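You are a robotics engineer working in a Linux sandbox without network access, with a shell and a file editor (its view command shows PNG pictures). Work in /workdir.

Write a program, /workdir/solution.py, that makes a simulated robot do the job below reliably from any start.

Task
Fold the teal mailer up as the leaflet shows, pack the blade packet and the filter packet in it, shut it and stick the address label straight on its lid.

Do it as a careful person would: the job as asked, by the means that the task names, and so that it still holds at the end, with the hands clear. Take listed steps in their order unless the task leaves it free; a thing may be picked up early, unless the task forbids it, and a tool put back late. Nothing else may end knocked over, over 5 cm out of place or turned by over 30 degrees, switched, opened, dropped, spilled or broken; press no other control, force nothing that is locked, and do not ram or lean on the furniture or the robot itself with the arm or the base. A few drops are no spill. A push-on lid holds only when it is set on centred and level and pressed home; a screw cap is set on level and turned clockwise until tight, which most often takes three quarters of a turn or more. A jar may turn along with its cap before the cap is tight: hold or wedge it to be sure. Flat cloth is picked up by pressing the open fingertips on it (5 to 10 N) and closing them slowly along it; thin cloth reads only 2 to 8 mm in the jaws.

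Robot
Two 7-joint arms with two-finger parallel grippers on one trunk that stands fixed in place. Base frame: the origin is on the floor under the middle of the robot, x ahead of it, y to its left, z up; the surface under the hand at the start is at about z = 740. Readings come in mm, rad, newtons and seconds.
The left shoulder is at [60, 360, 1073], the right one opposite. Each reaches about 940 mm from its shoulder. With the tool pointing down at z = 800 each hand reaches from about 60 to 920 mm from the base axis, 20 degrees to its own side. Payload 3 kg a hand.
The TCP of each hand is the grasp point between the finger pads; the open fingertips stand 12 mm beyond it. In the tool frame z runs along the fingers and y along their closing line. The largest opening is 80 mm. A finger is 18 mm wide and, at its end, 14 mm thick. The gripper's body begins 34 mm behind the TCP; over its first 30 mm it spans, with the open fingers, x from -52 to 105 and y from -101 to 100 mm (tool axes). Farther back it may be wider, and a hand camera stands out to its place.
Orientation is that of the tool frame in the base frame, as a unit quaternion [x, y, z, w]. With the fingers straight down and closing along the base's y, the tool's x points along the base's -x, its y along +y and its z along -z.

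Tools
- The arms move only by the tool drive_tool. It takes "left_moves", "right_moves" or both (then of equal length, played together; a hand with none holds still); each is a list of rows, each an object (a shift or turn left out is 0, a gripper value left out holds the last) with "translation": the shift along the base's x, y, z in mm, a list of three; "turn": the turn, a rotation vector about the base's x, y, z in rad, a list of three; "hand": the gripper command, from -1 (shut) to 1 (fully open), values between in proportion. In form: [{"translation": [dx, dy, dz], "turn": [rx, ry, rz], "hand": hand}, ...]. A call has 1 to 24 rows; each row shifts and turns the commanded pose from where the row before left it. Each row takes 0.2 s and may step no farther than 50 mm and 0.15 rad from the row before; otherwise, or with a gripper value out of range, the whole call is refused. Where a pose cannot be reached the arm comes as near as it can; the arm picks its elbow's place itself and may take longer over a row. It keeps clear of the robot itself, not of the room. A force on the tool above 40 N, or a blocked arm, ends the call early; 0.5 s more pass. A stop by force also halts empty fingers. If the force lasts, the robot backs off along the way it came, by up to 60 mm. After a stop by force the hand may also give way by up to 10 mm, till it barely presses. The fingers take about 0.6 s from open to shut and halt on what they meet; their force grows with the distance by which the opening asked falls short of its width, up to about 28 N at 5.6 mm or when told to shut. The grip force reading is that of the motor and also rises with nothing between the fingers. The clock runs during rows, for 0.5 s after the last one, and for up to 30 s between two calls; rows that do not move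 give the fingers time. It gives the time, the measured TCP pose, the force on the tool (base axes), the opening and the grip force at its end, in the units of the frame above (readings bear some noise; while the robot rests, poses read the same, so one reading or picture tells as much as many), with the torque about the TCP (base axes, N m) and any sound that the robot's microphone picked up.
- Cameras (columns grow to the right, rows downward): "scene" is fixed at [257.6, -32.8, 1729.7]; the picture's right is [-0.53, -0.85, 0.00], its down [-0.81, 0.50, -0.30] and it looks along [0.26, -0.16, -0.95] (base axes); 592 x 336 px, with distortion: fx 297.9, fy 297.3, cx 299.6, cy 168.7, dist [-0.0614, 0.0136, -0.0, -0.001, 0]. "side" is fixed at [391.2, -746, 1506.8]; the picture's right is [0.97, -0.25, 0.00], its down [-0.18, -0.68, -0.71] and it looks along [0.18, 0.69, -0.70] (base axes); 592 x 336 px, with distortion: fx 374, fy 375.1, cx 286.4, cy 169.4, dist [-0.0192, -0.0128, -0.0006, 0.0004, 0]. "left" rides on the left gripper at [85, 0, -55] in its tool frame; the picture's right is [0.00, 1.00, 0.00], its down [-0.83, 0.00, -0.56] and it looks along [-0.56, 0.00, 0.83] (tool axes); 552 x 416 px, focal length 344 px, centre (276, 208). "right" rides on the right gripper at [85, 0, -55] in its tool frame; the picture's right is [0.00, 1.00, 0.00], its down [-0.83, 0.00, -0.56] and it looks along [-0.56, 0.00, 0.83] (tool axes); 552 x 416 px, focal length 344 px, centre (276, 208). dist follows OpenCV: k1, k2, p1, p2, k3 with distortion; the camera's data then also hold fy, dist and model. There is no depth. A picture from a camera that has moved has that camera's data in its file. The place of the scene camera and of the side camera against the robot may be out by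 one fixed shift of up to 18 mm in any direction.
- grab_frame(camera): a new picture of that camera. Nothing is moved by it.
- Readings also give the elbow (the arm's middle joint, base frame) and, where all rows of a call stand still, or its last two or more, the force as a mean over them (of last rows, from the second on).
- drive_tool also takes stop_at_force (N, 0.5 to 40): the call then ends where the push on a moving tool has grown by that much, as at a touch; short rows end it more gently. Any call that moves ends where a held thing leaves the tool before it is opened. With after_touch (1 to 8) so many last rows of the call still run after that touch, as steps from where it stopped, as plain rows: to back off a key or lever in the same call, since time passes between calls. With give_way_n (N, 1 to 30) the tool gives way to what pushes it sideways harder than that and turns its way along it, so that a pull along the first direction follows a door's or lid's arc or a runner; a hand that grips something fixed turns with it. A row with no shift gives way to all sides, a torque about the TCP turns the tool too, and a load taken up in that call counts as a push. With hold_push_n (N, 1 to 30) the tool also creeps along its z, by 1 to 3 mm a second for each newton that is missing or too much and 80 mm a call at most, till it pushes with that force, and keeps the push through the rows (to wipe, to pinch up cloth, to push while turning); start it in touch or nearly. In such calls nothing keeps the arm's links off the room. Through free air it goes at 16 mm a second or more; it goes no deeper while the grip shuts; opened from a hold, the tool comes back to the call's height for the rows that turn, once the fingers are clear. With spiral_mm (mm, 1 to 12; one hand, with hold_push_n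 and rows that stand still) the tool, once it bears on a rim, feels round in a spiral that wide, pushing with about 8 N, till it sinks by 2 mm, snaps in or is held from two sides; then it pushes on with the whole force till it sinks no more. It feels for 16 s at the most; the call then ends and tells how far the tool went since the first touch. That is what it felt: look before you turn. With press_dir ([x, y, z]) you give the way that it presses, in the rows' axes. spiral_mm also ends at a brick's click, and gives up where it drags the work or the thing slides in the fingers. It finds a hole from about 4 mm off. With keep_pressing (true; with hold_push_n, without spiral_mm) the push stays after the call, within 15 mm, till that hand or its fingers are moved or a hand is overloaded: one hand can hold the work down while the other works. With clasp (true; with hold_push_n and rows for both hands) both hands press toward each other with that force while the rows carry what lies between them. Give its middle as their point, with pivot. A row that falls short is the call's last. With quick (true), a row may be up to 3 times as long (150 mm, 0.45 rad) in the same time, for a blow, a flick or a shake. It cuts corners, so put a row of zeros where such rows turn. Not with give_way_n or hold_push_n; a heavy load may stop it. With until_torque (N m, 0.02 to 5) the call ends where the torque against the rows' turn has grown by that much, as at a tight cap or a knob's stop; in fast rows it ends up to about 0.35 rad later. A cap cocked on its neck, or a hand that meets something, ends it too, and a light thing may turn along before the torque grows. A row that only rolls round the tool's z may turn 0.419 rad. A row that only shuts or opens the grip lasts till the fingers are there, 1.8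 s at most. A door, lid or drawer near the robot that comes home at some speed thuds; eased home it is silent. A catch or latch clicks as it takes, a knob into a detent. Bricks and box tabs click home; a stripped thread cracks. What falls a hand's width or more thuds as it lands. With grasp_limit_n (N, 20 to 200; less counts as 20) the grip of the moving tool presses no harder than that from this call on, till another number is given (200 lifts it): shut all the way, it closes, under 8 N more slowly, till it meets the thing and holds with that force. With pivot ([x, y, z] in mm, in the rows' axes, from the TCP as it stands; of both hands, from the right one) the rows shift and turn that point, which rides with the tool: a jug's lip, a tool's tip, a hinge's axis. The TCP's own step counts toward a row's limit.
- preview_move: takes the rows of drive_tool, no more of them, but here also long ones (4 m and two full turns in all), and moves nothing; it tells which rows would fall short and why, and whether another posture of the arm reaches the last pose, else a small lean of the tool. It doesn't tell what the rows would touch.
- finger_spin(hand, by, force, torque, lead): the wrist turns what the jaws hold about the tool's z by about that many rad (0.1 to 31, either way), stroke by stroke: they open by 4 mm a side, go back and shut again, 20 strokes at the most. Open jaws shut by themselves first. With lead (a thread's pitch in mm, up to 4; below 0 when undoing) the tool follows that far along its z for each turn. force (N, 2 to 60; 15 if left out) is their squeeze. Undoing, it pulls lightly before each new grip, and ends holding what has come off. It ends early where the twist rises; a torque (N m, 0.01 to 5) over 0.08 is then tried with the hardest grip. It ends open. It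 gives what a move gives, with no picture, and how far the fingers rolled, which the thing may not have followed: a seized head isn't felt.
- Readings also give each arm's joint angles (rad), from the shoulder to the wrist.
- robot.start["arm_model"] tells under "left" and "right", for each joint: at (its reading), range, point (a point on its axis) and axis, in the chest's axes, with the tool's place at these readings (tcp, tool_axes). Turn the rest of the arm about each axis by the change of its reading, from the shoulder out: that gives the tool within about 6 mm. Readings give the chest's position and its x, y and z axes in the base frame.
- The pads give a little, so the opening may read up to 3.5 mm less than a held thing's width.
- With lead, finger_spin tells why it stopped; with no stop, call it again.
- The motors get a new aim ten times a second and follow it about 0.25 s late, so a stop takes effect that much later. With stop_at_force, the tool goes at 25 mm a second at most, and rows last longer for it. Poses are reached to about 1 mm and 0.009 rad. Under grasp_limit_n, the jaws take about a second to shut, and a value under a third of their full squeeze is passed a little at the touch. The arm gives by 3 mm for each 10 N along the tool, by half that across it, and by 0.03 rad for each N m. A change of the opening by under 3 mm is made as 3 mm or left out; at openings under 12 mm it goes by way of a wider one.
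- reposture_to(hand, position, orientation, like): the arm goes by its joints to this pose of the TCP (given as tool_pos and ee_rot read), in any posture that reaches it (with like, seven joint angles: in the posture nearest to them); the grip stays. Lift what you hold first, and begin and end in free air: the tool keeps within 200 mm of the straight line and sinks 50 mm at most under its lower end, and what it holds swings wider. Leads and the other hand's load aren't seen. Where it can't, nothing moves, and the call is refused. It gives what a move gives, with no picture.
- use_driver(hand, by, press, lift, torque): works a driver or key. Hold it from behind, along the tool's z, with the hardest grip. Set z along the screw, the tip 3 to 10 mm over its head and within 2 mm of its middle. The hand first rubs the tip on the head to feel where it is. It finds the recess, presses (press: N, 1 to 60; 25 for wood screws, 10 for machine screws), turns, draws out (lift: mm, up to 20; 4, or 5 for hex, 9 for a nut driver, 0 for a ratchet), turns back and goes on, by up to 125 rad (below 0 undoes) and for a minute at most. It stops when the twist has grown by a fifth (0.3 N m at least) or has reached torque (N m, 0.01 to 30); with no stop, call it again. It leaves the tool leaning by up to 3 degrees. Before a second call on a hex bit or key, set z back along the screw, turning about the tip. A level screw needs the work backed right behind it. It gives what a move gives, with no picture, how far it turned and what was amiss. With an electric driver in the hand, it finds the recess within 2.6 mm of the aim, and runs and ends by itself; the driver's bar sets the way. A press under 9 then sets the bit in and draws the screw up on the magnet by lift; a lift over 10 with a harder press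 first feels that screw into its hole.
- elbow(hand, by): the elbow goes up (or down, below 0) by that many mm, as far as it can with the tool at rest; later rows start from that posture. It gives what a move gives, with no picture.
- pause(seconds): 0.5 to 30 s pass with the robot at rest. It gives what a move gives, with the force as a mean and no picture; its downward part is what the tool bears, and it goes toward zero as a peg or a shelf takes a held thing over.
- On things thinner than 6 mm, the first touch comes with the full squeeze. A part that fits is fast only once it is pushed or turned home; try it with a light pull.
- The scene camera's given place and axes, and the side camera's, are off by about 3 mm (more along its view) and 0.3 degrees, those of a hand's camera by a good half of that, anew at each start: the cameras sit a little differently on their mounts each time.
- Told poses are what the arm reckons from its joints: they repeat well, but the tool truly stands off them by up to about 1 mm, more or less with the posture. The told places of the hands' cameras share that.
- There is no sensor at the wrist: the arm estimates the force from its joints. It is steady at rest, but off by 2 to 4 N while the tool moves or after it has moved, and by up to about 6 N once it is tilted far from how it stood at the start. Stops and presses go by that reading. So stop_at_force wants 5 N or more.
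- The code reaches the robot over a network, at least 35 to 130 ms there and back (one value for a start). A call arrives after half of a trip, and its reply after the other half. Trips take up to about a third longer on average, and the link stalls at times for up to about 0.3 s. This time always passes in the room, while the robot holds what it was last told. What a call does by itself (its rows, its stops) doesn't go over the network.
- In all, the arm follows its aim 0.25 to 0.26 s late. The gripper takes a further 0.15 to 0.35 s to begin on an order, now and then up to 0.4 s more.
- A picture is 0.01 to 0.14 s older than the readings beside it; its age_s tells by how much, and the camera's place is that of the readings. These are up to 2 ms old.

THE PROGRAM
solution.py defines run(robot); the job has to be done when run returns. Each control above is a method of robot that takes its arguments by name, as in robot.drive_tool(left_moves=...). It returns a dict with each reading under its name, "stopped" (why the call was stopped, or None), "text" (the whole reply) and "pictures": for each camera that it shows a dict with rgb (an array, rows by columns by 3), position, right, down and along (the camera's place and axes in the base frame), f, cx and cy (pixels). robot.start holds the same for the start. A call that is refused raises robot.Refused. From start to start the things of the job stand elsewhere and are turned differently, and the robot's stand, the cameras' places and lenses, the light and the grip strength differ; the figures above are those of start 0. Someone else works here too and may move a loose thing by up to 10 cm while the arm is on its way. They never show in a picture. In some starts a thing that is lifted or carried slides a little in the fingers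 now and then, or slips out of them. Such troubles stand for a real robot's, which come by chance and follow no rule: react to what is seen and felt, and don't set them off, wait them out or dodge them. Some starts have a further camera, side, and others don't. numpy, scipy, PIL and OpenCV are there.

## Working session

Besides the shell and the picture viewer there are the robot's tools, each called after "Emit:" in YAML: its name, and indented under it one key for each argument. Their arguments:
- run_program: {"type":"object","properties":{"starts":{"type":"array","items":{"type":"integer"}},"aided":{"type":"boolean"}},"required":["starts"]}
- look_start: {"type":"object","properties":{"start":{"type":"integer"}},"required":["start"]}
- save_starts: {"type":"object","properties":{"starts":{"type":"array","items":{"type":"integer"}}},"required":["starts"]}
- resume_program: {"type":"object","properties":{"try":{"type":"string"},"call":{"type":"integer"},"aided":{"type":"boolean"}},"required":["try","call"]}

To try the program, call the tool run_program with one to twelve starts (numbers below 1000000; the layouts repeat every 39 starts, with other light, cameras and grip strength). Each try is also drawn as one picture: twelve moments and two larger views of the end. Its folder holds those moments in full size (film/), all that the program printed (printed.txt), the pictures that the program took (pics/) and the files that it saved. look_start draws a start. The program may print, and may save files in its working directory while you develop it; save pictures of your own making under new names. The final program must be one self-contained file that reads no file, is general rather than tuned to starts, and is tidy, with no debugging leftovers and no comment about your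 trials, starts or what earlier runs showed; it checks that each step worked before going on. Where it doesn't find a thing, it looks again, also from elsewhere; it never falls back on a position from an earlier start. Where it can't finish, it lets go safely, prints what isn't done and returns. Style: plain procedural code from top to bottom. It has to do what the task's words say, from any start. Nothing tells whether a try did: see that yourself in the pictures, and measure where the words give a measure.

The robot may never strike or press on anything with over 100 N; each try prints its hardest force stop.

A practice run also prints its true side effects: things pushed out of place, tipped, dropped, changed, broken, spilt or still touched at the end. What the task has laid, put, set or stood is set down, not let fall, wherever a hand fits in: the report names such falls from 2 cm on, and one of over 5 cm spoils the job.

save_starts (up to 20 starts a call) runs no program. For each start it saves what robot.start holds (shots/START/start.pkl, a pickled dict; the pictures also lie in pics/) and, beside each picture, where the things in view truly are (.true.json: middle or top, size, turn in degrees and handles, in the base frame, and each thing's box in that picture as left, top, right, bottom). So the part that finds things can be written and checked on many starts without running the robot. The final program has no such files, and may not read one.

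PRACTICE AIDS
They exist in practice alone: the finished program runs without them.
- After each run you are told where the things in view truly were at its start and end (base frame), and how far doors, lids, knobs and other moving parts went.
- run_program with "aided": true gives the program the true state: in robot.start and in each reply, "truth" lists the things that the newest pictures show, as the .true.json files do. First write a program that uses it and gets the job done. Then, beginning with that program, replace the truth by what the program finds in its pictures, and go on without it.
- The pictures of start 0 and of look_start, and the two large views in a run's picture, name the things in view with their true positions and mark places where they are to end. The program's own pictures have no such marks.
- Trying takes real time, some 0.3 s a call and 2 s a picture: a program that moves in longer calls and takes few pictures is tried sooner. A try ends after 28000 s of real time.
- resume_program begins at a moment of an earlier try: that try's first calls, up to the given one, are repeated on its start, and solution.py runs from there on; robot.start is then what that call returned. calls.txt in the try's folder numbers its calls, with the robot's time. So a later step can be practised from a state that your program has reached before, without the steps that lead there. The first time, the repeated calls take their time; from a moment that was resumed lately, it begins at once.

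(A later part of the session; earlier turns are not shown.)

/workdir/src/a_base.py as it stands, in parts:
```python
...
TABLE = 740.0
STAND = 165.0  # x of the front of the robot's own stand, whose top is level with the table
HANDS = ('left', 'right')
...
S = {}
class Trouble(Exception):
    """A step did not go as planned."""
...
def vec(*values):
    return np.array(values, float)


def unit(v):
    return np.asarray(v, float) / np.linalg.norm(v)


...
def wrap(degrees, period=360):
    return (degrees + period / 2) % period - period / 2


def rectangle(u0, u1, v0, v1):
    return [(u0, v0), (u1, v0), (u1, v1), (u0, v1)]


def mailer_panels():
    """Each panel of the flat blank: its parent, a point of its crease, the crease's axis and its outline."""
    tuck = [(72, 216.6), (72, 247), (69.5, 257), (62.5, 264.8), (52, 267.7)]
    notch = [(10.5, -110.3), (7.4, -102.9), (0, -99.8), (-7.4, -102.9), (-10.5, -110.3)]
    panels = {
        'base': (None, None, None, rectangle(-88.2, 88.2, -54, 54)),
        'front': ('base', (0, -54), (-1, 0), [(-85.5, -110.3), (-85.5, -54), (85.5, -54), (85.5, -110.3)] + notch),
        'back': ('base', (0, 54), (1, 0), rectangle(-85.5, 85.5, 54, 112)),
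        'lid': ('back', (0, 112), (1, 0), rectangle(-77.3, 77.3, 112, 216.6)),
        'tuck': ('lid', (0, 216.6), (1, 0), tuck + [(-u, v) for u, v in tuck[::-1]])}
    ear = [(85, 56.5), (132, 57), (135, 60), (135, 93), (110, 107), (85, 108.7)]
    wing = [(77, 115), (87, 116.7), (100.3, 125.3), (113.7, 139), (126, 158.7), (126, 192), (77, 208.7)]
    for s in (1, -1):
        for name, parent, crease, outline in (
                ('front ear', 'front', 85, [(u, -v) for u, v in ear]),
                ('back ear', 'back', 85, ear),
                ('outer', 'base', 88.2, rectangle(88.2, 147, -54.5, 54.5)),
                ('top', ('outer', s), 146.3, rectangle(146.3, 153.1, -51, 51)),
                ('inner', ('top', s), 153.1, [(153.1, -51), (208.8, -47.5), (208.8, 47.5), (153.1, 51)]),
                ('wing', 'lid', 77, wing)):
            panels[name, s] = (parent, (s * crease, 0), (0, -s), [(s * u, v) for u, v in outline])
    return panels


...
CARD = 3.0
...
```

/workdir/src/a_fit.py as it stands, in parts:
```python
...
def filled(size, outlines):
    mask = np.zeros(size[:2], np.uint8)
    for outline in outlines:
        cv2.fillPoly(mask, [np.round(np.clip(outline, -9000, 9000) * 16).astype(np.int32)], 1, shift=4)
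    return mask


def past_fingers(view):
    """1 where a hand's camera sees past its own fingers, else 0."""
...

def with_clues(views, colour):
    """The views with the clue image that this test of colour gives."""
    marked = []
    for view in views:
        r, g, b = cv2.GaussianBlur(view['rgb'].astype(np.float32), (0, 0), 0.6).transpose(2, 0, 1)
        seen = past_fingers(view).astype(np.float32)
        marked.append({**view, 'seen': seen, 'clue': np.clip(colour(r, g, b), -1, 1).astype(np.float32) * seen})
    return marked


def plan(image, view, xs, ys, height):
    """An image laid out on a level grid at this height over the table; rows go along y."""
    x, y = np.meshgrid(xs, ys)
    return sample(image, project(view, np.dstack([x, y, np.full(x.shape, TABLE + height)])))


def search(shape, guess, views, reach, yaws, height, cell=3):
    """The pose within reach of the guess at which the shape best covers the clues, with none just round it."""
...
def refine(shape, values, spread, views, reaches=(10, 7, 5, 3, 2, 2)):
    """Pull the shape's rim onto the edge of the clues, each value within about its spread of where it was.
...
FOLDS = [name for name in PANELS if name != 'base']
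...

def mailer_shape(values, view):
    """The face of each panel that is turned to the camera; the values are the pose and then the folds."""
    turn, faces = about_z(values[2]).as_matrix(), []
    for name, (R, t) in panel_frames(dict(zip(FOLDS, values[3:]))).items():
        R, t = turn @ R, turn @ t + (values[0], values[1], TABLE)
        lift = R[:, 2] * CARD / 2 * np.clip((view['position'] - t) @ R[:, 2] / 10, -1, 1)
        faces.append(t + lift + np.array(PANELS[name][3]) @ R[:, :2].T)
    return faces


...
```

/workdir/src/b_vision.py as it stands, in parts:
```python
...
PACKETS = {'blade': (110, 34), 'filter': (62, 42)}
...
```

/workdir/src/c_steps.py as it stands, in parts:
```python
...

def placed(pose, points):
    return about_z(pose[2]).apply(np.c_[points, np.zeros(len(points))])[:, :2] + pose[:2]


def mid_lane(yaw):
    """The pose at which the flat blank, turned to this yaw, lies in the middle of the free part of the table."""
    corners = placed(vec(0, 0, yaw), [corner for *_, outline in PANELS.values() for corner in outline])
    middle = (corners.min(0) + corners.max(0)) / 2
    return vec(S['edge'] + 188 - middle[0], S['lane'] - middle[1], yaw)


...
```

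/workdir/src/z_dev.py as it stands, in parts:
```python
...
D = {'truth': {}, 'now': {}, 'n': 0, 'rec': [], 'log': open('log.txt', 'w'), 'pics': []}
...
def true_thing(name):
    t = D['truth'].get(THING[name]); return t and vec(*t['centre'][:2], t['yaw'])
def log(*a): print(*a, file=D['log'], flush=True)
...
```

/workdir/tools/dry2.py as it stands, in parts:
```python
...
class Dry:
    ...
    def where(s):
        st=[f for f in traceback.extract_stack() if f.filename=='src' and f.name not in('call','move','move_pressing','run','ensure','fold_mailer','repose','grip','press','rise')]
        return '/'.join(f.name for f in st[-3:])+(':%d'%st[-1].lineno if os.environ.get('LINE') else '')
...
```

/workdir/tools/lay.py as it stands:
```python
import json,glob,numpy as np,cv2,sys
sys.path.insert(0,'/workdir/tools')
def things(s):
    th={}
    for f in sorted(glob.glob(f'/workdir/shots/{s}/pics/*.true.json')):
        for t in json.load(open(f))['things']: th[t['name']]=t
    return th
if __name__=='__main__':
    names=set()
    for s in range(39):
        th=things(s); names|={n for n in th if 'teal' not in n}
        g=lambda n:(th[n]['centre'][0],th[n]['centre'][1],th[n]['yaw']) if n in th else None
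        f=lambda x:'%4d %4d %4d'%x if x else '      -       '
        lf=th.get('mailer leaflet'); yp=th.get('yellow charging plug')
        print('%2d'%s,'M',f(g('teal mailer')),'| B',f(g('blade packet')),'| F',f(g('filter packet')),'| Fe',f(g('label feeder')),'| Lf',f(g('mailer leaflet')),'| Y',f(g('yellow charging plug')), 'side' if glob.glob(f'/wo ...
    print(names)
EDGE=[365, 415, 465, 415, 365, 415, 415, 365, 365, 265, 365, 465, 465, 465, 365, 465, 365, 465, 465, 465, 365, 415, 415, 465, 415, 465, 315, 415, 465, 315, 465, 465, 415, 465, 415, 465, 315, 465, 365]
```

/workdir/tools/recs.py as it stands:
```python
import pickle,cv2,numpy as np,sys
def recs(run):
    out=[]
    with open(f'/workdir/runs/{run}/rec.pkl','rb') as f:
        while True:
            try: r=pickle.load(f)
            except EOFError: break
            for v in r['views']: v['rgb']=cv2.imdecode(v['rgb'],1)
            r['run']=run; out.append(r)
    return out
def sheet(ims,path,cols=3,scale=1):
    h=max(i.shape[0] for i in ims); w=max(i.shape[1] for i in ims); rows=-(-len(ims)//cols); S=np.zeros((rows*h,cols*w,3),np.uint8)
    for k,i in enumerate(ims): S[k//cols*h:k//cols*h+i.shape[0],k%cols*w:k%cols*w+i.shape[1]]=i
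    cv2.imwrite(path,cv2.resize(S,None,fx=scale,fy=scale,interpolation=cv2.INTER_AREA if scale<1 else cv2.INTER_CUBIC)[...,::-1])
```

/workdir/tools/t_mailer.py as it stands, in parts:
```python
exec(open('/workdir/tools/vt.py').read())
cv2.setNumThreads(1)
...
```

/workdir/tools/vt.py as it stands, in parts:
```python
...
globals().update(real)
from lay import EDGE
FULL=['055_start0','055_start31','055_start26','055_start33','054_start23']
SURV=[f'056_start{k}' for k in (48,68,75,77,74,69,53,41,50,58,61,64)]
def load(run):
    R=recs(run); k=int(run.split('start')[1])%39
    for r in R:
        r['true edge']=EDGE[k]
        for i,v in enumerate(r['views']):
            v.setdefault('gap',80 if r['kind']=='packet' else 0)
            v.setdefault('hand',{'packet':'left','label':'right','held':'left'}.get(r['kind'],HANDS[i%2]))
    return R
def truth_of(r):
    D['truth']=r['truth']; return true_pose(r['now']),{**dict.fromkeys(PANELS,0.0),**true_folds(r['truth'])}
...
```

View /workdir/out/a.png

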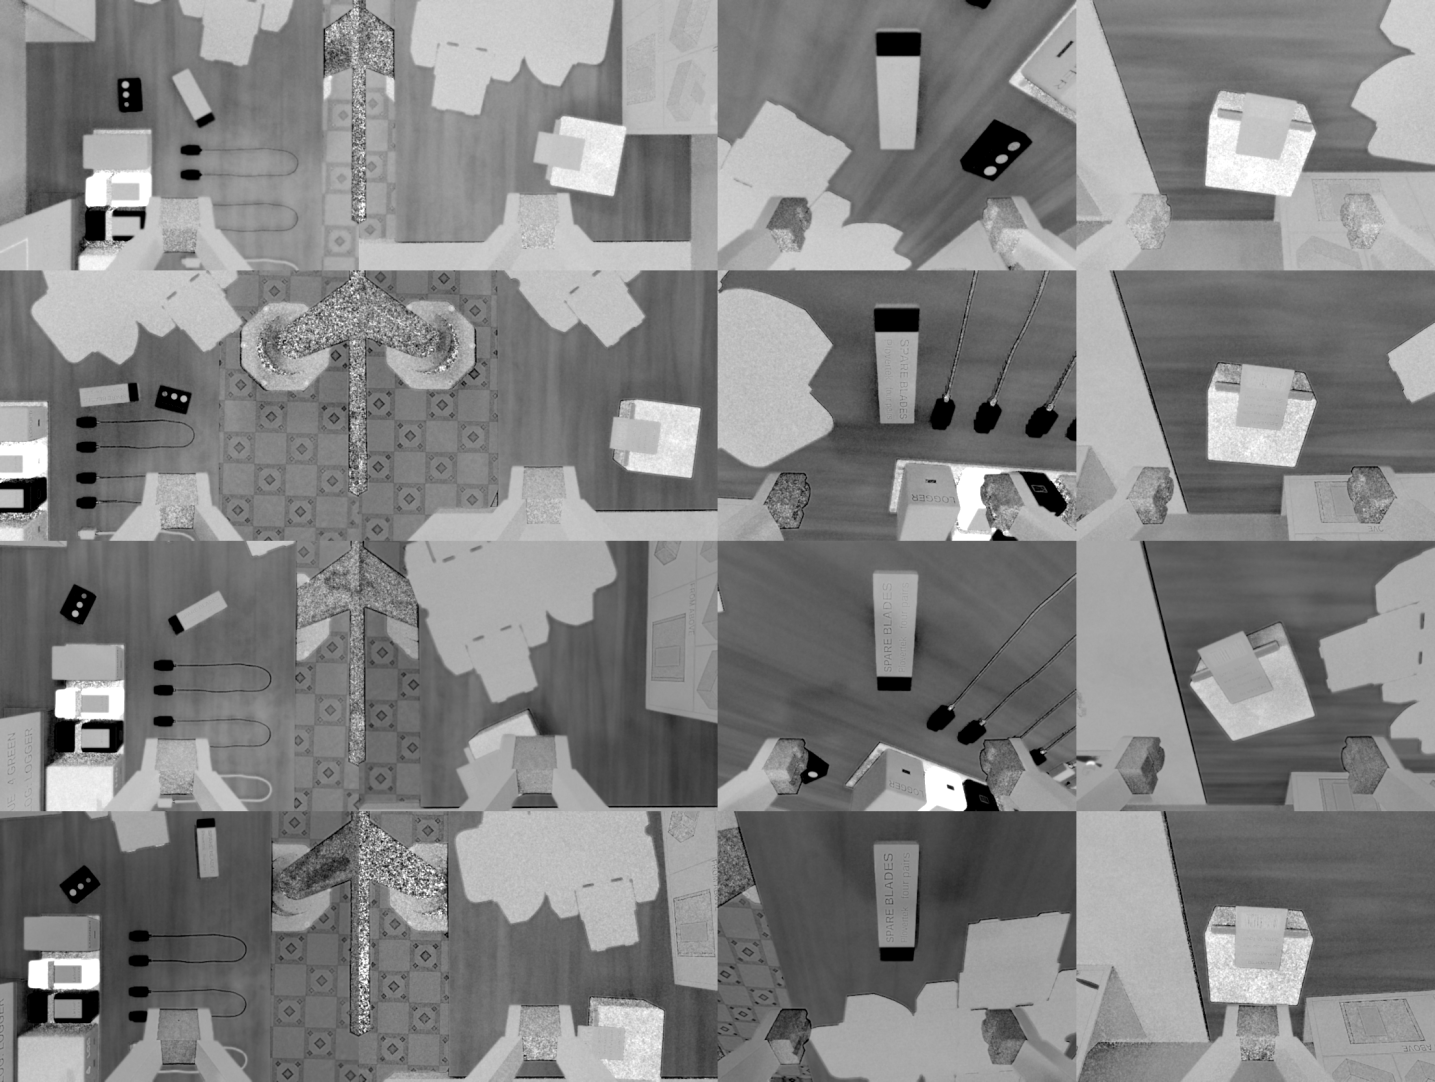

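```bash
cd /workdir; tools/L 055_start0 373 392 150; grep -n "held thing" runs/05*/log.txt | cut -c1-120; tools/L 055_start33 12 22 150; grep -n "def hand_parts" -A16 tools/geom.py; cat /tmp/o2; grep -c heard runs/055_start0/log.txt; grep heard runs/055_start0/log.txt | sed 's/|.*heard/ heard/' | cut -c1-130
```

```text
373 729s pack/take_packet:824 | l(636 204 210) F(1 0 -0) g79.7 | box(536 -40) y90 z1 t0 | fe+=90 be+=90 o+=90 t+=89 i+=90 w+=93 t-=88 w-=91 
374 730s pack/take_packet:825 | l(636 204 130) F(1 -1 0) g79.7 | box(536 -40) y90 z1 t0 | fr=90 fe+=90 be+=90 o+=90 t+=89 i+=90 w+=93 
376 732s pack/take_packet:829 | l(636 204 6) F(1 0 1) g79.7 | box(536 -40) y90 z1 t0 | fe+=90 be+=90 o+=90 t+=89 i+=90 
377 734s take_packet/grip:271 | l(636 204 6) F(1 0 0) g61.3 | box(536 -40) y90 z1 t0 | fe+=90 be+=90 o+=90 t+=89 i+=90 
378 736s _run_code/pack:883 | l(245 -100 100) F(-1 -2 -2) g61.3 | box(0 -0) y90 z1 t0 | fr=90 fe+=90 be+=90 o+=90 t+=89 i+=90 
379 737s _run_code/pack:884 | l(187 -80 99) F(-0 -2 0) g0.0 | box(0 -0) y90 z1 t0 | fr=90 ba=89 fe+=90 be+=90 o+=90 t+=89 i+=90 w+=93 stopped in row 4
380 739s let_go/grip:271 | l(186 -80 100) F(-0 -2 -0) g30.0 | box(0 -0) y90 z1 t0 | fr=90 ba=89 fe+=90 be+=90 o+=90 t+=89 i+=90 w+=93 
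381 740s withdraw/let_go:302 | l(187 -80 180) F(0 -2 -3) g30.0 | box(0 -0) y90 z1 t0 | fr=90 ba=89 fe+=90 be+=90 o+=90 t+=89 i+=90 w+=93 
382 740s withdraw/rise:281 | l(187 -80 200) F(-1 -1 -1) g30.0 | box(0 -0) y90 z1 t0 | fr=90 ba=89 fe+=90 be+=90 o+=90 t+=89 i+=90 w+=93 
383 745s stand_by/repose:286 | l(240 44 310) F(-1 -2 -1) g30.0 | box(0 0) y90 z1 t0 | be+=90 o+=90 t+=89 i+=90 w+=93 be-=90 o-=90 t-=88 i-=91 w-=91 
384 746s stand_by/repose:286 | r(-240 46 310) F(-2 1 -2) g0.0 | box(0 0) y90 z1 t0 | be+=90 o+=90 t+=89 i+=90 w+=93 be-=90 o-=90 t-=88 i-=91 w-=91 
385 747s look/views_from_both_sides:362 | l(240 44 310) F(-1 -2 -1) g0.0 | r(-240 46 310) F(-2 1 -2) g0.0 | box(0 0) y90 z1 t0 | be+=90 o+=90 t+=89 i+
388 753s pack/take_packet:824 | l(628 204 214) F(1 1 0) g79.9 | box(536 -40) y90 z1 t0 | fe+=90 be+=90 o+=90 t+=89 i+=90 w+=93 t-=88 w-=91 
389 754s pack/take_packet:824 | l(633 204 210) F(1 1 -0) g79.9 | box(536 -40) y90 z1 t0 | fe+=90 be+=90 o+=90 t+=89 i+=90 w+=93 t-=88 w-=91 
390 755s pack/take_packet:825 | l(634 204 130) F(2 -0 -1) g79.9 | box(536 -40) y90 z1 t0 | fr=90 fe+=90 be+=90 o+=90 t+=89 i+=90 w+=93 
392 757s pack/take_packet:829 | l(628 181 6) F(1 -0 -1) g79.9 | box(536 -40) y90 z1 t0 | fr=90 fe+=90 be+=90 o+=90 t+=89 i+=90 w+=93 
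runs/055_start0/log.txt:334:379 737s _run_code/pack:884 | l(187 -80 99) F(-0 -2 0) g0.0 q0.3,0.5,0.1,2.1,-0.1,0.6,1.6 | 
runs/055_start33/log.txt:22:29 44s _run_code/move_aside:865 | l(728 340 42) F(1 0 1) g0.0 q-0.5,0.8,0.5,1.7,-0.6,0.8,-0.
12 20s move_aside/take_packet:824 | l(696 381 210) F(1 -1 2) g79.5 | box(568 103) y-92 z1 t0 |  
13 21s move_aside/take_packet:825 | l(696 380 130) F(2 0 2) g79.5 | box(568 103) y-92 z1 t0 |  
15 24s move_aside/take_packet:829 | l(696 380 6) F(1 -0 4) g57.6 | box(568 103) y-92 z1 t0 |  
16 26s take_packet/grip:271 | l(696 381 6) F(1 -0 4) g32.4 | box(568 103) y-92 z1 t0 |  
17 27s _run_code/move_aside:864 | l(696 381 42) F(0 -0 2) g32.4 | box(568 103) y-92 z1 t0 |  
18 29s _run_code/move_aside:865 | l(544 389 42) F(2 0 1) g32.4 | box(568 103) y-92 z1 t0 |  
19 30s move_aside/set_packet_down:841 | l(545 388 8) F(-0 1 4) g32.4 | box(568 103) y-92 z1 t0 |  
20 32s set_packet_down/grip:271 | l(545 388 7) F(1 1 1) g41.4 | box(568 103) y-92 z1 t0 |  
21 34s move_aside/set_packet_down:845 | l(544 388 122) F(1 2 1) g41.4 | box(568 103) y-92 z1 t0 |  
8:def hand_parts(g):
9-    P={}
10-    for s,n in((1,'f+'),(-1,'f-')):
11-        P[n+'tip']=box((-9,9),(s*g/2,s*(g/2+14)),(-6,12))
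12-        P[n+'mid']=np.r_[box((-7,7),(s*(g/2+5),s*(g/2+6)),(6,)),box((-8.6,8.6),(s*(g/2+7),s*(g/2+13.6)),(-6,)),box((-10.5,10.5),(s*(g/2+10),s*(g/2+26)),(-24,-37))]
13-    P['body']=np.r_[box((-12,12),(-95,95),(-34,)),box((-21,21),(-103,103),(-45,)),box((-21,21),(-97,97),(-100,)),box((-32,32),(-25,25),(-100,))]
14-    P['block']=box((-52,-24),(-20,20),(-38,-80))
15-    c=box((-13,13),(-16,16),(-13,13)); P['cam']=Rot.from_rotvec([0,-0.597,0]).apply(c)+[87,0,-60]
16-    P['stalk']=np.r_[box((22,),(-6,6),(-80,-92)),box((76,),(-6,6),(-60,-72))]
17-    P['wrist']=cyl(45,-100,-215)
18-    return P
19-def slab(poly,t=1.5): return np.array([[x,y,z] for x,y in poly for z in(-t,t)],float)
20-def rectp(u0,u1,v0,v1): return [(u0,v0),(u1,v0),(u1,v1),(u0,v1)]
21-def mir(p,s): return [(s*x,y) for x,y in p]
22-PAN={'base':(None,None,None,rectp(-87,87,-53,53)),
23- 'fw':('base',(0,-54),(-1,0),rectp(-85,85,-112,-55)),
24- 'bw':('base',(0,54),(1,0),rectp(-85,85,55,111)),
3
261 539s roll_flap/press:267  heard: click, click
323 651s roll_flap/grip:271  heard: click, click
379 737s _run_code/pack:884  heard: thud
```

```bash
cd /workdir; cat /tmp/o2; python - <<'E'
s=open('src/a_fit.py').read()
s=s.replace('''        r, g, b = cv2.GaussianBlur(view['rgb'].astype(np.float32), (0, 0), 0.6).transpose(2, 0, 1)
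        seen = past_fingers(view).astype(np.float32)
        marked.append({**view, 'seen': seen, 'clue': np.clip(colour(r, g, b), -1, 1).astype(np.float32) * seen})
''','''        smooth = cv2.GaussianBlur(view['rgb'].astype(np.float32), (0, 0), 0.6)
        clue = np.clip(colour(*(smooth * S['balance'][view['hand']]).transpose(2, 0, 1)), -1, 1)
        seen = past_fingers(view).astype(np.float32)
        marked.append({**view, 'seen': seen, 'clue': clue.astype(np.float32) * seen,
                       'position': view['position'] - mount_error(view, S['mount'][view['hand']])})
''')
s=s.replace('''def with_clues(''','''def mount_error(view, shift):
    return shift[0] * view['right'] + shift[1] * view['down']


def with_clues(''')
s=s.replace('''def mailer_shape(''','''def neutral(r, g, b):
    return np.minimum((b - 0.81 * r) / (0.09 * r + 2), (r - 0.8 * g) / (0.1 * g + 2))


def label_white(r, g, b):
    paper = cv2.morphologyEx(np.minimum(r, b), cv2.MORPH_CLOSE, np.ones((5, 5), np.uint8))
    return np.minimum(neutral(r, g, b), (paper - 105) / 40)


def white_or_green(r, g, b):
    return np.maximum(np.minimum(neutral(r, g, b), (g - 30) / 20), (g - 1.2 * np.maximum(r, b)) / (0.15 * g + 5))


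def orange(r, g, b):
    return np.minimum((0.68 * r - g) / (0.16 * r + 4), (g - 0.24 * r) / (0.08 * r + 2))


def dark(r, g, b):
    return np.minimum((85 - np.maximum(r, g)) / 25, neutral(r + 2, g + 2, b + 2))


def wood(r, g, b):
    return np.minimum.reduce([(0.83 * r - b) / 8, (b - 0.42 * r) / 8, (g - 0.72 * r) / 8, (1.03 * r - g) / 8])


def block(length, width, foot, top):
    """The shape of a box at a pose; with no height, it is a sheet."""
    def shape(pose, view):
        outline = placed(pose, rectangle(-length / 2, length / 2, -width / 2, width / 2))
        low, high = (np.c_[outline, np.full(4, TABLE + z)] for z in (foot, top))
        return [high] + [np.array([high[i - 1], high[i], low[i], low[i - 1]]) for i in range(4 * (top > foot))]
    return shape


def fit_block(shape, colour, guess, views, reach, turn, height):
    """The pose of a block within this reach and turn of the guess, or None."""
    views = with_clues(views, colour)
    pose = search(shape, guess, views, reach, guess[2] + np.arange(-turn, turn + 1, 6), height, 2)
    pose, match = refine(shape, pose, [20, 20, 20], views, (6, 4, 3, 2))
    S['match'] = match
    return pose if match > 0.5 else None


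def mailer_shape(''')
open('src/a_fit.py','w').write(s)
s=open('src/c_steps.py').read()
a=s.index('def placed'); b=s.index('def mid_lane'); pl=s[a:b]; s=s[:a]+s[b:]
open('src/c_steps.py','w').write(s)
s=open('src/a_base.py').read()
s=s.replace('def mailer_panels',pl+'def mailer_panels')
open('src/a_base.py','w').write(s)
E
cat > /tmp/rd.py <<'E'
def balance_colours(views):
    """Scale each camera's colours so that the table has the same hue in all pictures."""
    for hand in HANDS:
        r, g, b = np.vstack([plan(view['rgb'], view, np.arange(480, 660, 6), np.arange(-450, 450, 6), 0).reshape(-1, 3)
                             for view in views if view['hand'] == hand]).T.astype(float)
        table = (r > 70) & (r < 250) & (b < 0.93 * r) & (g > 0.7 * r) & (g < 1.05 * r)
        hue = np.median([r[table] / g[table], b[table] / g[table]], axis=1) if table.any() else (1.11, 0.78)
        S['balance'][hand] = np.float32([1.11 / hue[0], 1, 0.78 / hue[1]])


def read_blank(views):
    """Find the flat blank, and from its place in the several views how each camera sits on its mount."""
    def shape(values, view):
        shift = mount_error(view, values[3:].reshape(2, 2)[HANDS.index(view['hand'])])
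        return [face + shift for face in mailer_shape(np.r_[values[:3], np.zeros(len(FOLDS))], view)]

    S['mount'] = dict.fromkeys(HANDS, (0, 0))
    views = with_clues(views, teal)
    values = search(shape, vec(580, -20, 0, 0, 0, 0, 0), views, 260, np.arange(-180, 180, 5), CARD, 5)
    values, match = refine(shape, values, [20, 20, 10, 2, 2, 2, 2], views)
    S['match'] = match
    if match < 0.6:
        raise Trouble('the flat blank is not to be seen')
    S['pose']['mailer'], S['mount'] = values[:3], dict(zip(HANDS, values[3:].reshape(2, 2)))


def read_edge(views):
    """The table's front edge is the last line along y, coming from the floor, at which the colour jumps."""
    xs, ys, jumps = np.arange(STAND + 40, 540, 0.5), np.arange(-420, 480, 4), []
    for view in with_clues(views, teal):
        bare = cv2.erode(view['seen'] * (view['clue'] < 0), np.ones((9, 9), np.uint8))
        colours = plan(np.log(view['rgb'] + np.float32(20)), view, xs, ys, 0)
        jump = np.abs(colours[:, 6:] - colours[:, :-6]).sum(2)
        jumps.append(np.where(plan(bare, view, xs[3:-3], ys, 0) > 0.99, jump, np.nan))
    jumps = np.ma.median(np.ma.masked_invalid(np.vstack(jumps)), axis=0).filled(0)
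    strong = np.flatnonzero(jumps > 0.5 * jumps.max())[-1]
    near = np.maximum(jumps - 0.5 * jumps.max(), 0) * (np.abs(np.arange(len(jumps)) - strong) < 10)
    S['dbg'] = np.round([jumps.max(), jumps[strong + 12:].max(), jumps[:strong - 16].max()], 2)
    S['edge'] = near @ xs[3:-3] / near.sum()


def read_label(views, guess, reach):
    """Find the dark feeder, and the label that sticks out of it towards the robot."""
    feeder = search(block(120, 118, 0, 75), guess, with_clues(views, dark), reach, np.arange(-132, -47, 12), 40, 4)
    label = fit_block(block(50, 75, 75, 75), label_white, vec(feeder[0] - 40, feeder[1], -90), views, 60, 60, 75)
    if label is None:
        raise Trouble('the label is not to be seen')
    S['pose']['label'], S['pose']['feeder'] = label, vec(*placed(label, [(0, 45)])[0], label[2])


def read_packet(name, views, guess, reach):
    length, width = PACKETS[name]
    pose = fit_block(block(length, width, 0, 17), white_or_green if name == 'blade' else orange, guess, views, reach, 90, 12)
    if pose is None:
        raise Trouble(f'the {name} packet is not to be seen')
    S['pose'][name] = pose
E
cat > /tmp/a.py <<'E'
exec(open('/workdir/tools/vt.py').read()); exec(open('/tmp/rd.py').read())
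for run in SURV+FULL:
    R=load(run); r=R[0]; V=r['views']; D['truth']=r['truth']; S.update(pose={},balance={})
    def rep(tag,f,key,true,per=360):
        try: f()
        except Trouble as t: return ' | %s FAIL %.2f'%(tag,S['match'])
        if true is None: return ' | %s %s'%(tag,np.round(S['pose'][key]))
        e=S['pose'][key]-true; return ' | %s %.1f %.1f %.1f (%.2f)'%(tag,e[0],e[1],wrap(e[2],per),S['match'])
    balance_colours(V); s=run[9:]+rep('m',lambda:read_blank(V),'mailer',truth_of(r)[0])
    read_edge(V); s+=' | e %.1f %s'%(S['edge']-r['true edge'],S['dbg'])
    s+=rep('l',lambda:read_label(V[1:2],vec(S['edge']+280,-350,-90),180),'label',true_thing('label'))
    for n in PACKETS: s+=rep(n[0],lambda:read_packet(n,[V[0],V[2]],vec(S['edge']+240,240,0),220),n,true_thing(n),180)
    s+='\n     '
    for q in R[1:]:
        D['truth']=q['truth']
        if q['kind']=='packet': n=q['name']; s+=rep(n[0],lambda:read_packet(n,q['views'],true_thing(n)+(40,-50,20),110),n,true_thing(n),180)
        if q['kind']=='label' and true_thing('label')[1]<-200: s+=rep('l',lambda:read_label(q['views'],true_thing('feeder')+(40,-50,20),110),'label',true_thing('label'))
    print(s,flush=True)
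E
sed -i "s/^from lay import EDGE/from lay import EDGE\nS.update(balance=dict.fromkeys(HANDS,np.float32([1,1,1])),mount=dict.fromkeys(HANDS,(0,0)))/" tools/vt.py; time python /tmp/a.py
```

```text
48 | m 1.3 -0.7 0.1 (0.99) | e 1.2 [0.85 0.07 0.43] | l 2.3 0.3 -0.4 (0.97) | b 0.5 -2.7 -0.6 (0.95) | f 1.8 -1.6 0.2 (0.96)
      | b 1.2 -1.0 -0.5 (0.89) | f 2.0 -0.8 0.1 (0.93) | l 1.0 0.4 -0.4 (0.95)
68 | m -1.3 -0.7 0.0 (0.84) | e -2.5 [1.21 0.07 0.24] | l -4.3 -3.8 -0.2 (0.87) | b -1.8 0.4 -1.3 (0.61) | f -0.8 -0.5 -1.8 (0.83)
      | b -0.0 2.3 -0.7 (0.91) | f -1.7 2.4 -0.3 (0.83) | l 0.6 -1.9 -0.3 (0.96)
75 | m 0.7 0.8 -0.0 (0.93) | e 0.2 [1.33 0.05 0.34] | l 0.0 1.7 0.1 (0.90) | b -0.4 -1.2 0.3 (0.84) | f 1.4 0.5 -0.2 (0.98)
      | b -1.9 0.5 0.1 (0.89) | f -0.6 0.2 -0.3 (0.98) | l -0.2 1.2 0.0 (0.98)
77 | m -0.9 -1.1 -0.1 (0.95) | e -0.7 [1.   0.06 0.25] | l -0.2 -1.4 -0.4 (1.00) | b FAIL 0.49 | f -4.0 2.7 -1.4 (0.53)
      | b -5.1 2.8 -0.6 (0.90) | f 2.0 1.8 -0.6 (0.86) | l -0.7 -1.3 -0.5 (0.99)
74 | m 0.6 1.7 0.0 (0.95) | e 0.1 [0.78 0.04 0.38] | l -0.0 1.9 0.2 (0.93) | b 0.3 1.5 -0.2 (0.99) | f 1.6 1.7 0.2 (0.98)
      | b 0.7 0.2 -0.0 (0.91) | f 0.3 -0.3 0.3 (0.99) | l -0.1 1.0 0.2 (0.99)
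69 | m -0.6 1.9 -0.2 (0.94) | e -1.4 [0.99 0.05 0.44] | l 0.0 -1.4 -0.3 (0.98) | b -0.3 3.9 -0.1 (0.91) | f 1.5 4.1 0.0 (1.00)
      | b 1.0 2.3 -0.5 (1.00) | f -0.7 2.6 -0.1 (1.00) | l 1.5 -0.5 -0.4 (0.98)
53 | m 1.5 -1.0 -0.2 (0.92) | e 2.1 [1.09 0.06 0.21] | l 1.0 -0.4 -0.9 (0.88) | b FAIL 0.49 | f 1.9 -3.9 0.6 (0.60)
      | b -3.4 1.9 -0.3 (0.88) | f 2.7 -2.0 -0.1 (0.87) | l 2.6 -0.9 -0.4 (0.99)
41 | m -0.4 1.5 -0.0 (0.98) | e -0.2 [0.96 0.05 0.31] | l 10.7 5.2 -0.3 (0.67) | b 1.1 -0.2 -0.0 (1.00) | f 0.8 1.3 -0.1 (0.99)
     
50 | m -0.8 1.1 0.1 (0.88) | e -1.2 [0.66 0.03 0.27] | l 2.2 -1.4 -0.1 (0.93) | b -1.0 0.5 -0.1 (0.82) | f -1.8 1.4 0.2 (0.95)
      | b 1.6 -1.4 0.0 (0.73) | f -0.2 -0.0 0.2 (0.99) | l 1.3 0.4 -0.0 (0.93)
58 | m -1.1 0.5 0.0 (0.94) | e -257.1 [2.27 1.12 2.27] | l FAIL 0.00 | b -0.5 -0.4 -0.1 (0.98) | f -0.7 -0.1 0.1 (0.95)
      | b -0.7 0.3 0.0 (0.90) | f -1.0 -0.7 0.3 (0.98) | l 1.6 -0.8 0.6 (1.00)
61 | m -1.9 -1.6 -0.1 (0.95) | e -2.1 [0.98 0.04 0.23] | l -0.5 -1.8 0.3 (0.93) | b -1.3 -0.1 -0.0 (0.96) | f -0.6 -0.4 -0.3 (1.00)
      | b -1.1 -0.6 -0.4 (0.91) | f -2.2 -0.2 -0.2 (1.00) | l -0.1 -2.0 0.3 (0.93)
64 | m -1.4 -0.6 -0.1 (0.96) | e -1.1 [1.21 0.05 0.23] | l -0.5 -1.9 -0.3 (1.00) | b 0.3 0.2 0.5 (0.51) | f -0.4 4.2 0.6 (0.62)
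     
0 | m 0.9 0.8 0.0 (0.98) | e 1.8 [1.88 0.08 1.47] | l 1.3 0.3 -0.9 (0.97) | b 0.8 -3.5 -0.0 (0.81) | f 1.7 -0.4 -0.0 (0.99)
      | b 1.4 1.2 -0.0 (0.90) | b 0.2 -0.7 0.3 (0.90) | f 0.9 -1.1 -0.1 (0.76) | f 0.5 -0.8 0.3 (1.00) | b 0.3 -0.6 0.3 (0.90) | b 3.1 -2.7 0.3 (0.65) | f 1.6 -1.5 0.4 (1.00) | f 0.8 -1.4 -0.2 (0.84) | f 2.1 -0.5 -0.7 (0.80) | l 1.0 -0.1 -0.5 (1.00)
31 | m -1.4 0.8 -0.0 (0.95) | e -1.4 [1.09 0.05 1.09] | l -0.8 -0.7 -0.6 (0.98) | b -0.8 3.3 0.7 (0.70) | f 0.6 2.7 0.5 (0.95)
      | b -0.2 0.2 0.3 (0.91) | b -2.6 -0.3 0.0 (0.91) | f -1.3 -0.4 -0.2 (0.96) | f -2.4 -0.5 0.4 (1.00) | f -2.6 2.8 0.2 (1.00) | b 0.5 4.5 -0.0 (0.90) | b -0.0 2.2 0.0 (0.79) | f -2.6 2.8 -0.1 (1.00) | f -0.4 -1.0 0.4 (0.96) | l -0.9 -0.4 -0.5 (1.00)
26 | m -0.2 -1.8 0.1 (0.92) | e -0.5 [1.42 0.06 0.51] | l 2.5 -3.5 -0.1 (0.97) | b -0.9 -3.4 -0.1 (0.93) | f FAIL 0.00
      | b -1.1 -1.3 0.0 (0.69) | b 1.5 -1.2 -0.1 (0.85) | f -0.3 -1.4 0.2 (1.00) | f 0.4 -1.7 0.3 (0.94) | b 1.3 -1.8 -0.2 (0.76) | b FAIL 0.42 | f -1.2 -2.5 0.2 (0.98) | f -1.5 -2.2 -0.2 (0.99) | f 0.9 -1.0 0.5 (1.00) | l 3.8 -1.6 -0.1 (0.99)
33 | m -0.5 -1.6 0.2 (0.97) | e 0.3 [0.67 0.05 0.67] | l 0.4 -0.5 -0.2 (0.95) | b -0.2 0.7 0.1 (0.96) | f -0.7 -0.8 0.1 (0.97)
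      | b -1.3 -0.8 0.4 (0.87) | b -0.8 -1.7 0.4 (0.87) | f -0.3 -1.3 -0.1 (1.00) | f -1.0 -1.5 0.5 (0.99) | f -0.3 -1.7 -0.1 (0.98) | b -1.0 -1.7 0.4 (0.85) | b FAIL 0.01 | f 0.6 -1.5 0.3 (0.91) | f 2.1 -1.5 0.5 (0.73)
23 | m -1.7 1.7 0.0 (0.82) | e 0.2 [0.78 0.05 0.78] | l 1.8 -6.5 0.1 (1.00) | b 0.2 0.9 0.1 (0.97) | f 0.1 1.3 0.4 (1.00)
      | b -0.1 1.9 -0.1 (0.88) | b -1.4 1.8 0.3 (0.85) | f -0.7 1.9 -0.2 (0.99) | f -1.3 1.3 0.1 (0.99)
real	1m32.045s
user	1m30.086s
sys	0m1.119s
```

```bash
cd /workdir; cat /tmp/o2; cat > /tmp/a.py <<'E'
exec(open('/workdir/tools/vt.py').read()); exec(open('/tmp/rd.py').read())
rows=[]; ims=[]
for run in SURV+FULL:
    R=load(run); r=R[0]; V=r['views']; D['truth']=r['truth']; S.update(pose={},balance={})
    balance_colours(V); read_blank(V); M=S['mount']; S['mount']=dict.fromkeys(HANDS,(0,0)); es=[]
    if run=='055_start26': ims+=[V[0]['rgb'],V[2]['rgb']]; print(true_thing('filter'))
    for q in R[1:]:
        D['truth']=q['truth']
        if q['kind']=='packet':
            n=q['name']; v=q['views'][0]
            try: read_packet(n,[v],true_thing(n),30)
            except Trouble: ims.append(v['rgb']); print(run,q['n'],true_thing(n)); continue
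            e=(S['pose'][n]-true_thing(n))[:2]; rt=v['right'][:2]; dn=unit(v['down'][:2])
            if S['match']>.85: es.append([e@rt,e@dn])
    if es: rows.append([*np.mean(es,0),*M['left'],*np.std(es,0)])
rows=np.array(rows); print(np.round(rows,1))
for k in (0,.4,.7,1): e=rows[:,:2]-k*rows[:,2:4]; print(k,np.round(e.mean(0),1),np.round(e.std(0),1))
sheet(ims,'/workdir/out/a.png',4,0.7)
E
python /tmp/a.py
```

```text
next 5.6s [0.67 0.69 0.81 0.98]
[383. 232. -21.]
055_start26 363 [503. -39. -90.]
055_start33 395 [507.  23.  90.]
[[ 1.1  0.9 -0.2 -0.3  0.6  0.2]
 [-0.3 -0.9 -2.3 -1.8  0.   0. ]
 [-1.  -0.7 -0.7  0.5  0.2  0.6]
 [-0.8 -2.4 -4.9 -2.1  1.6  0.8]
 [ 0.5  1.1  0.5  0.8  0.5  0.4]
 [ 1.9 -0.9  0.3 -2.4  0.6  0.8]
 [ 0.7 -5.  -3.1 -4.   0.   0. ]
 [-1.8 -0.9 -1.6 -0.9  0.   0. ]
 [-1.2  1.7 -1.   2.1  0.6  0.2]
 [-2.9 -0.1 -1.2  0.3  0.5  0.1]
 [-0.7  0.4 -0.2  0.6  1.   0.8]
 [ 0.6 -0.2  1.9  1.4  1.8  1.2]
 [-1.5 -2.6 -1.2 -1.8  1.4  1.3]
 [ 1.3  1.2  2.4  1.2  0.5  1. ]
 [-0.3 -1.4 -1.4 -0.1  0.8  0.5]]
0 [-0.3 -0.7] [1.3 1.7]
0.4 [ 0.1 -0.5] [1.2 1.2]
0.7 [ 0.3 -0.4] [1.4 0.9]
1 [ 0.6 -0.2] [1.7 0.9]
```

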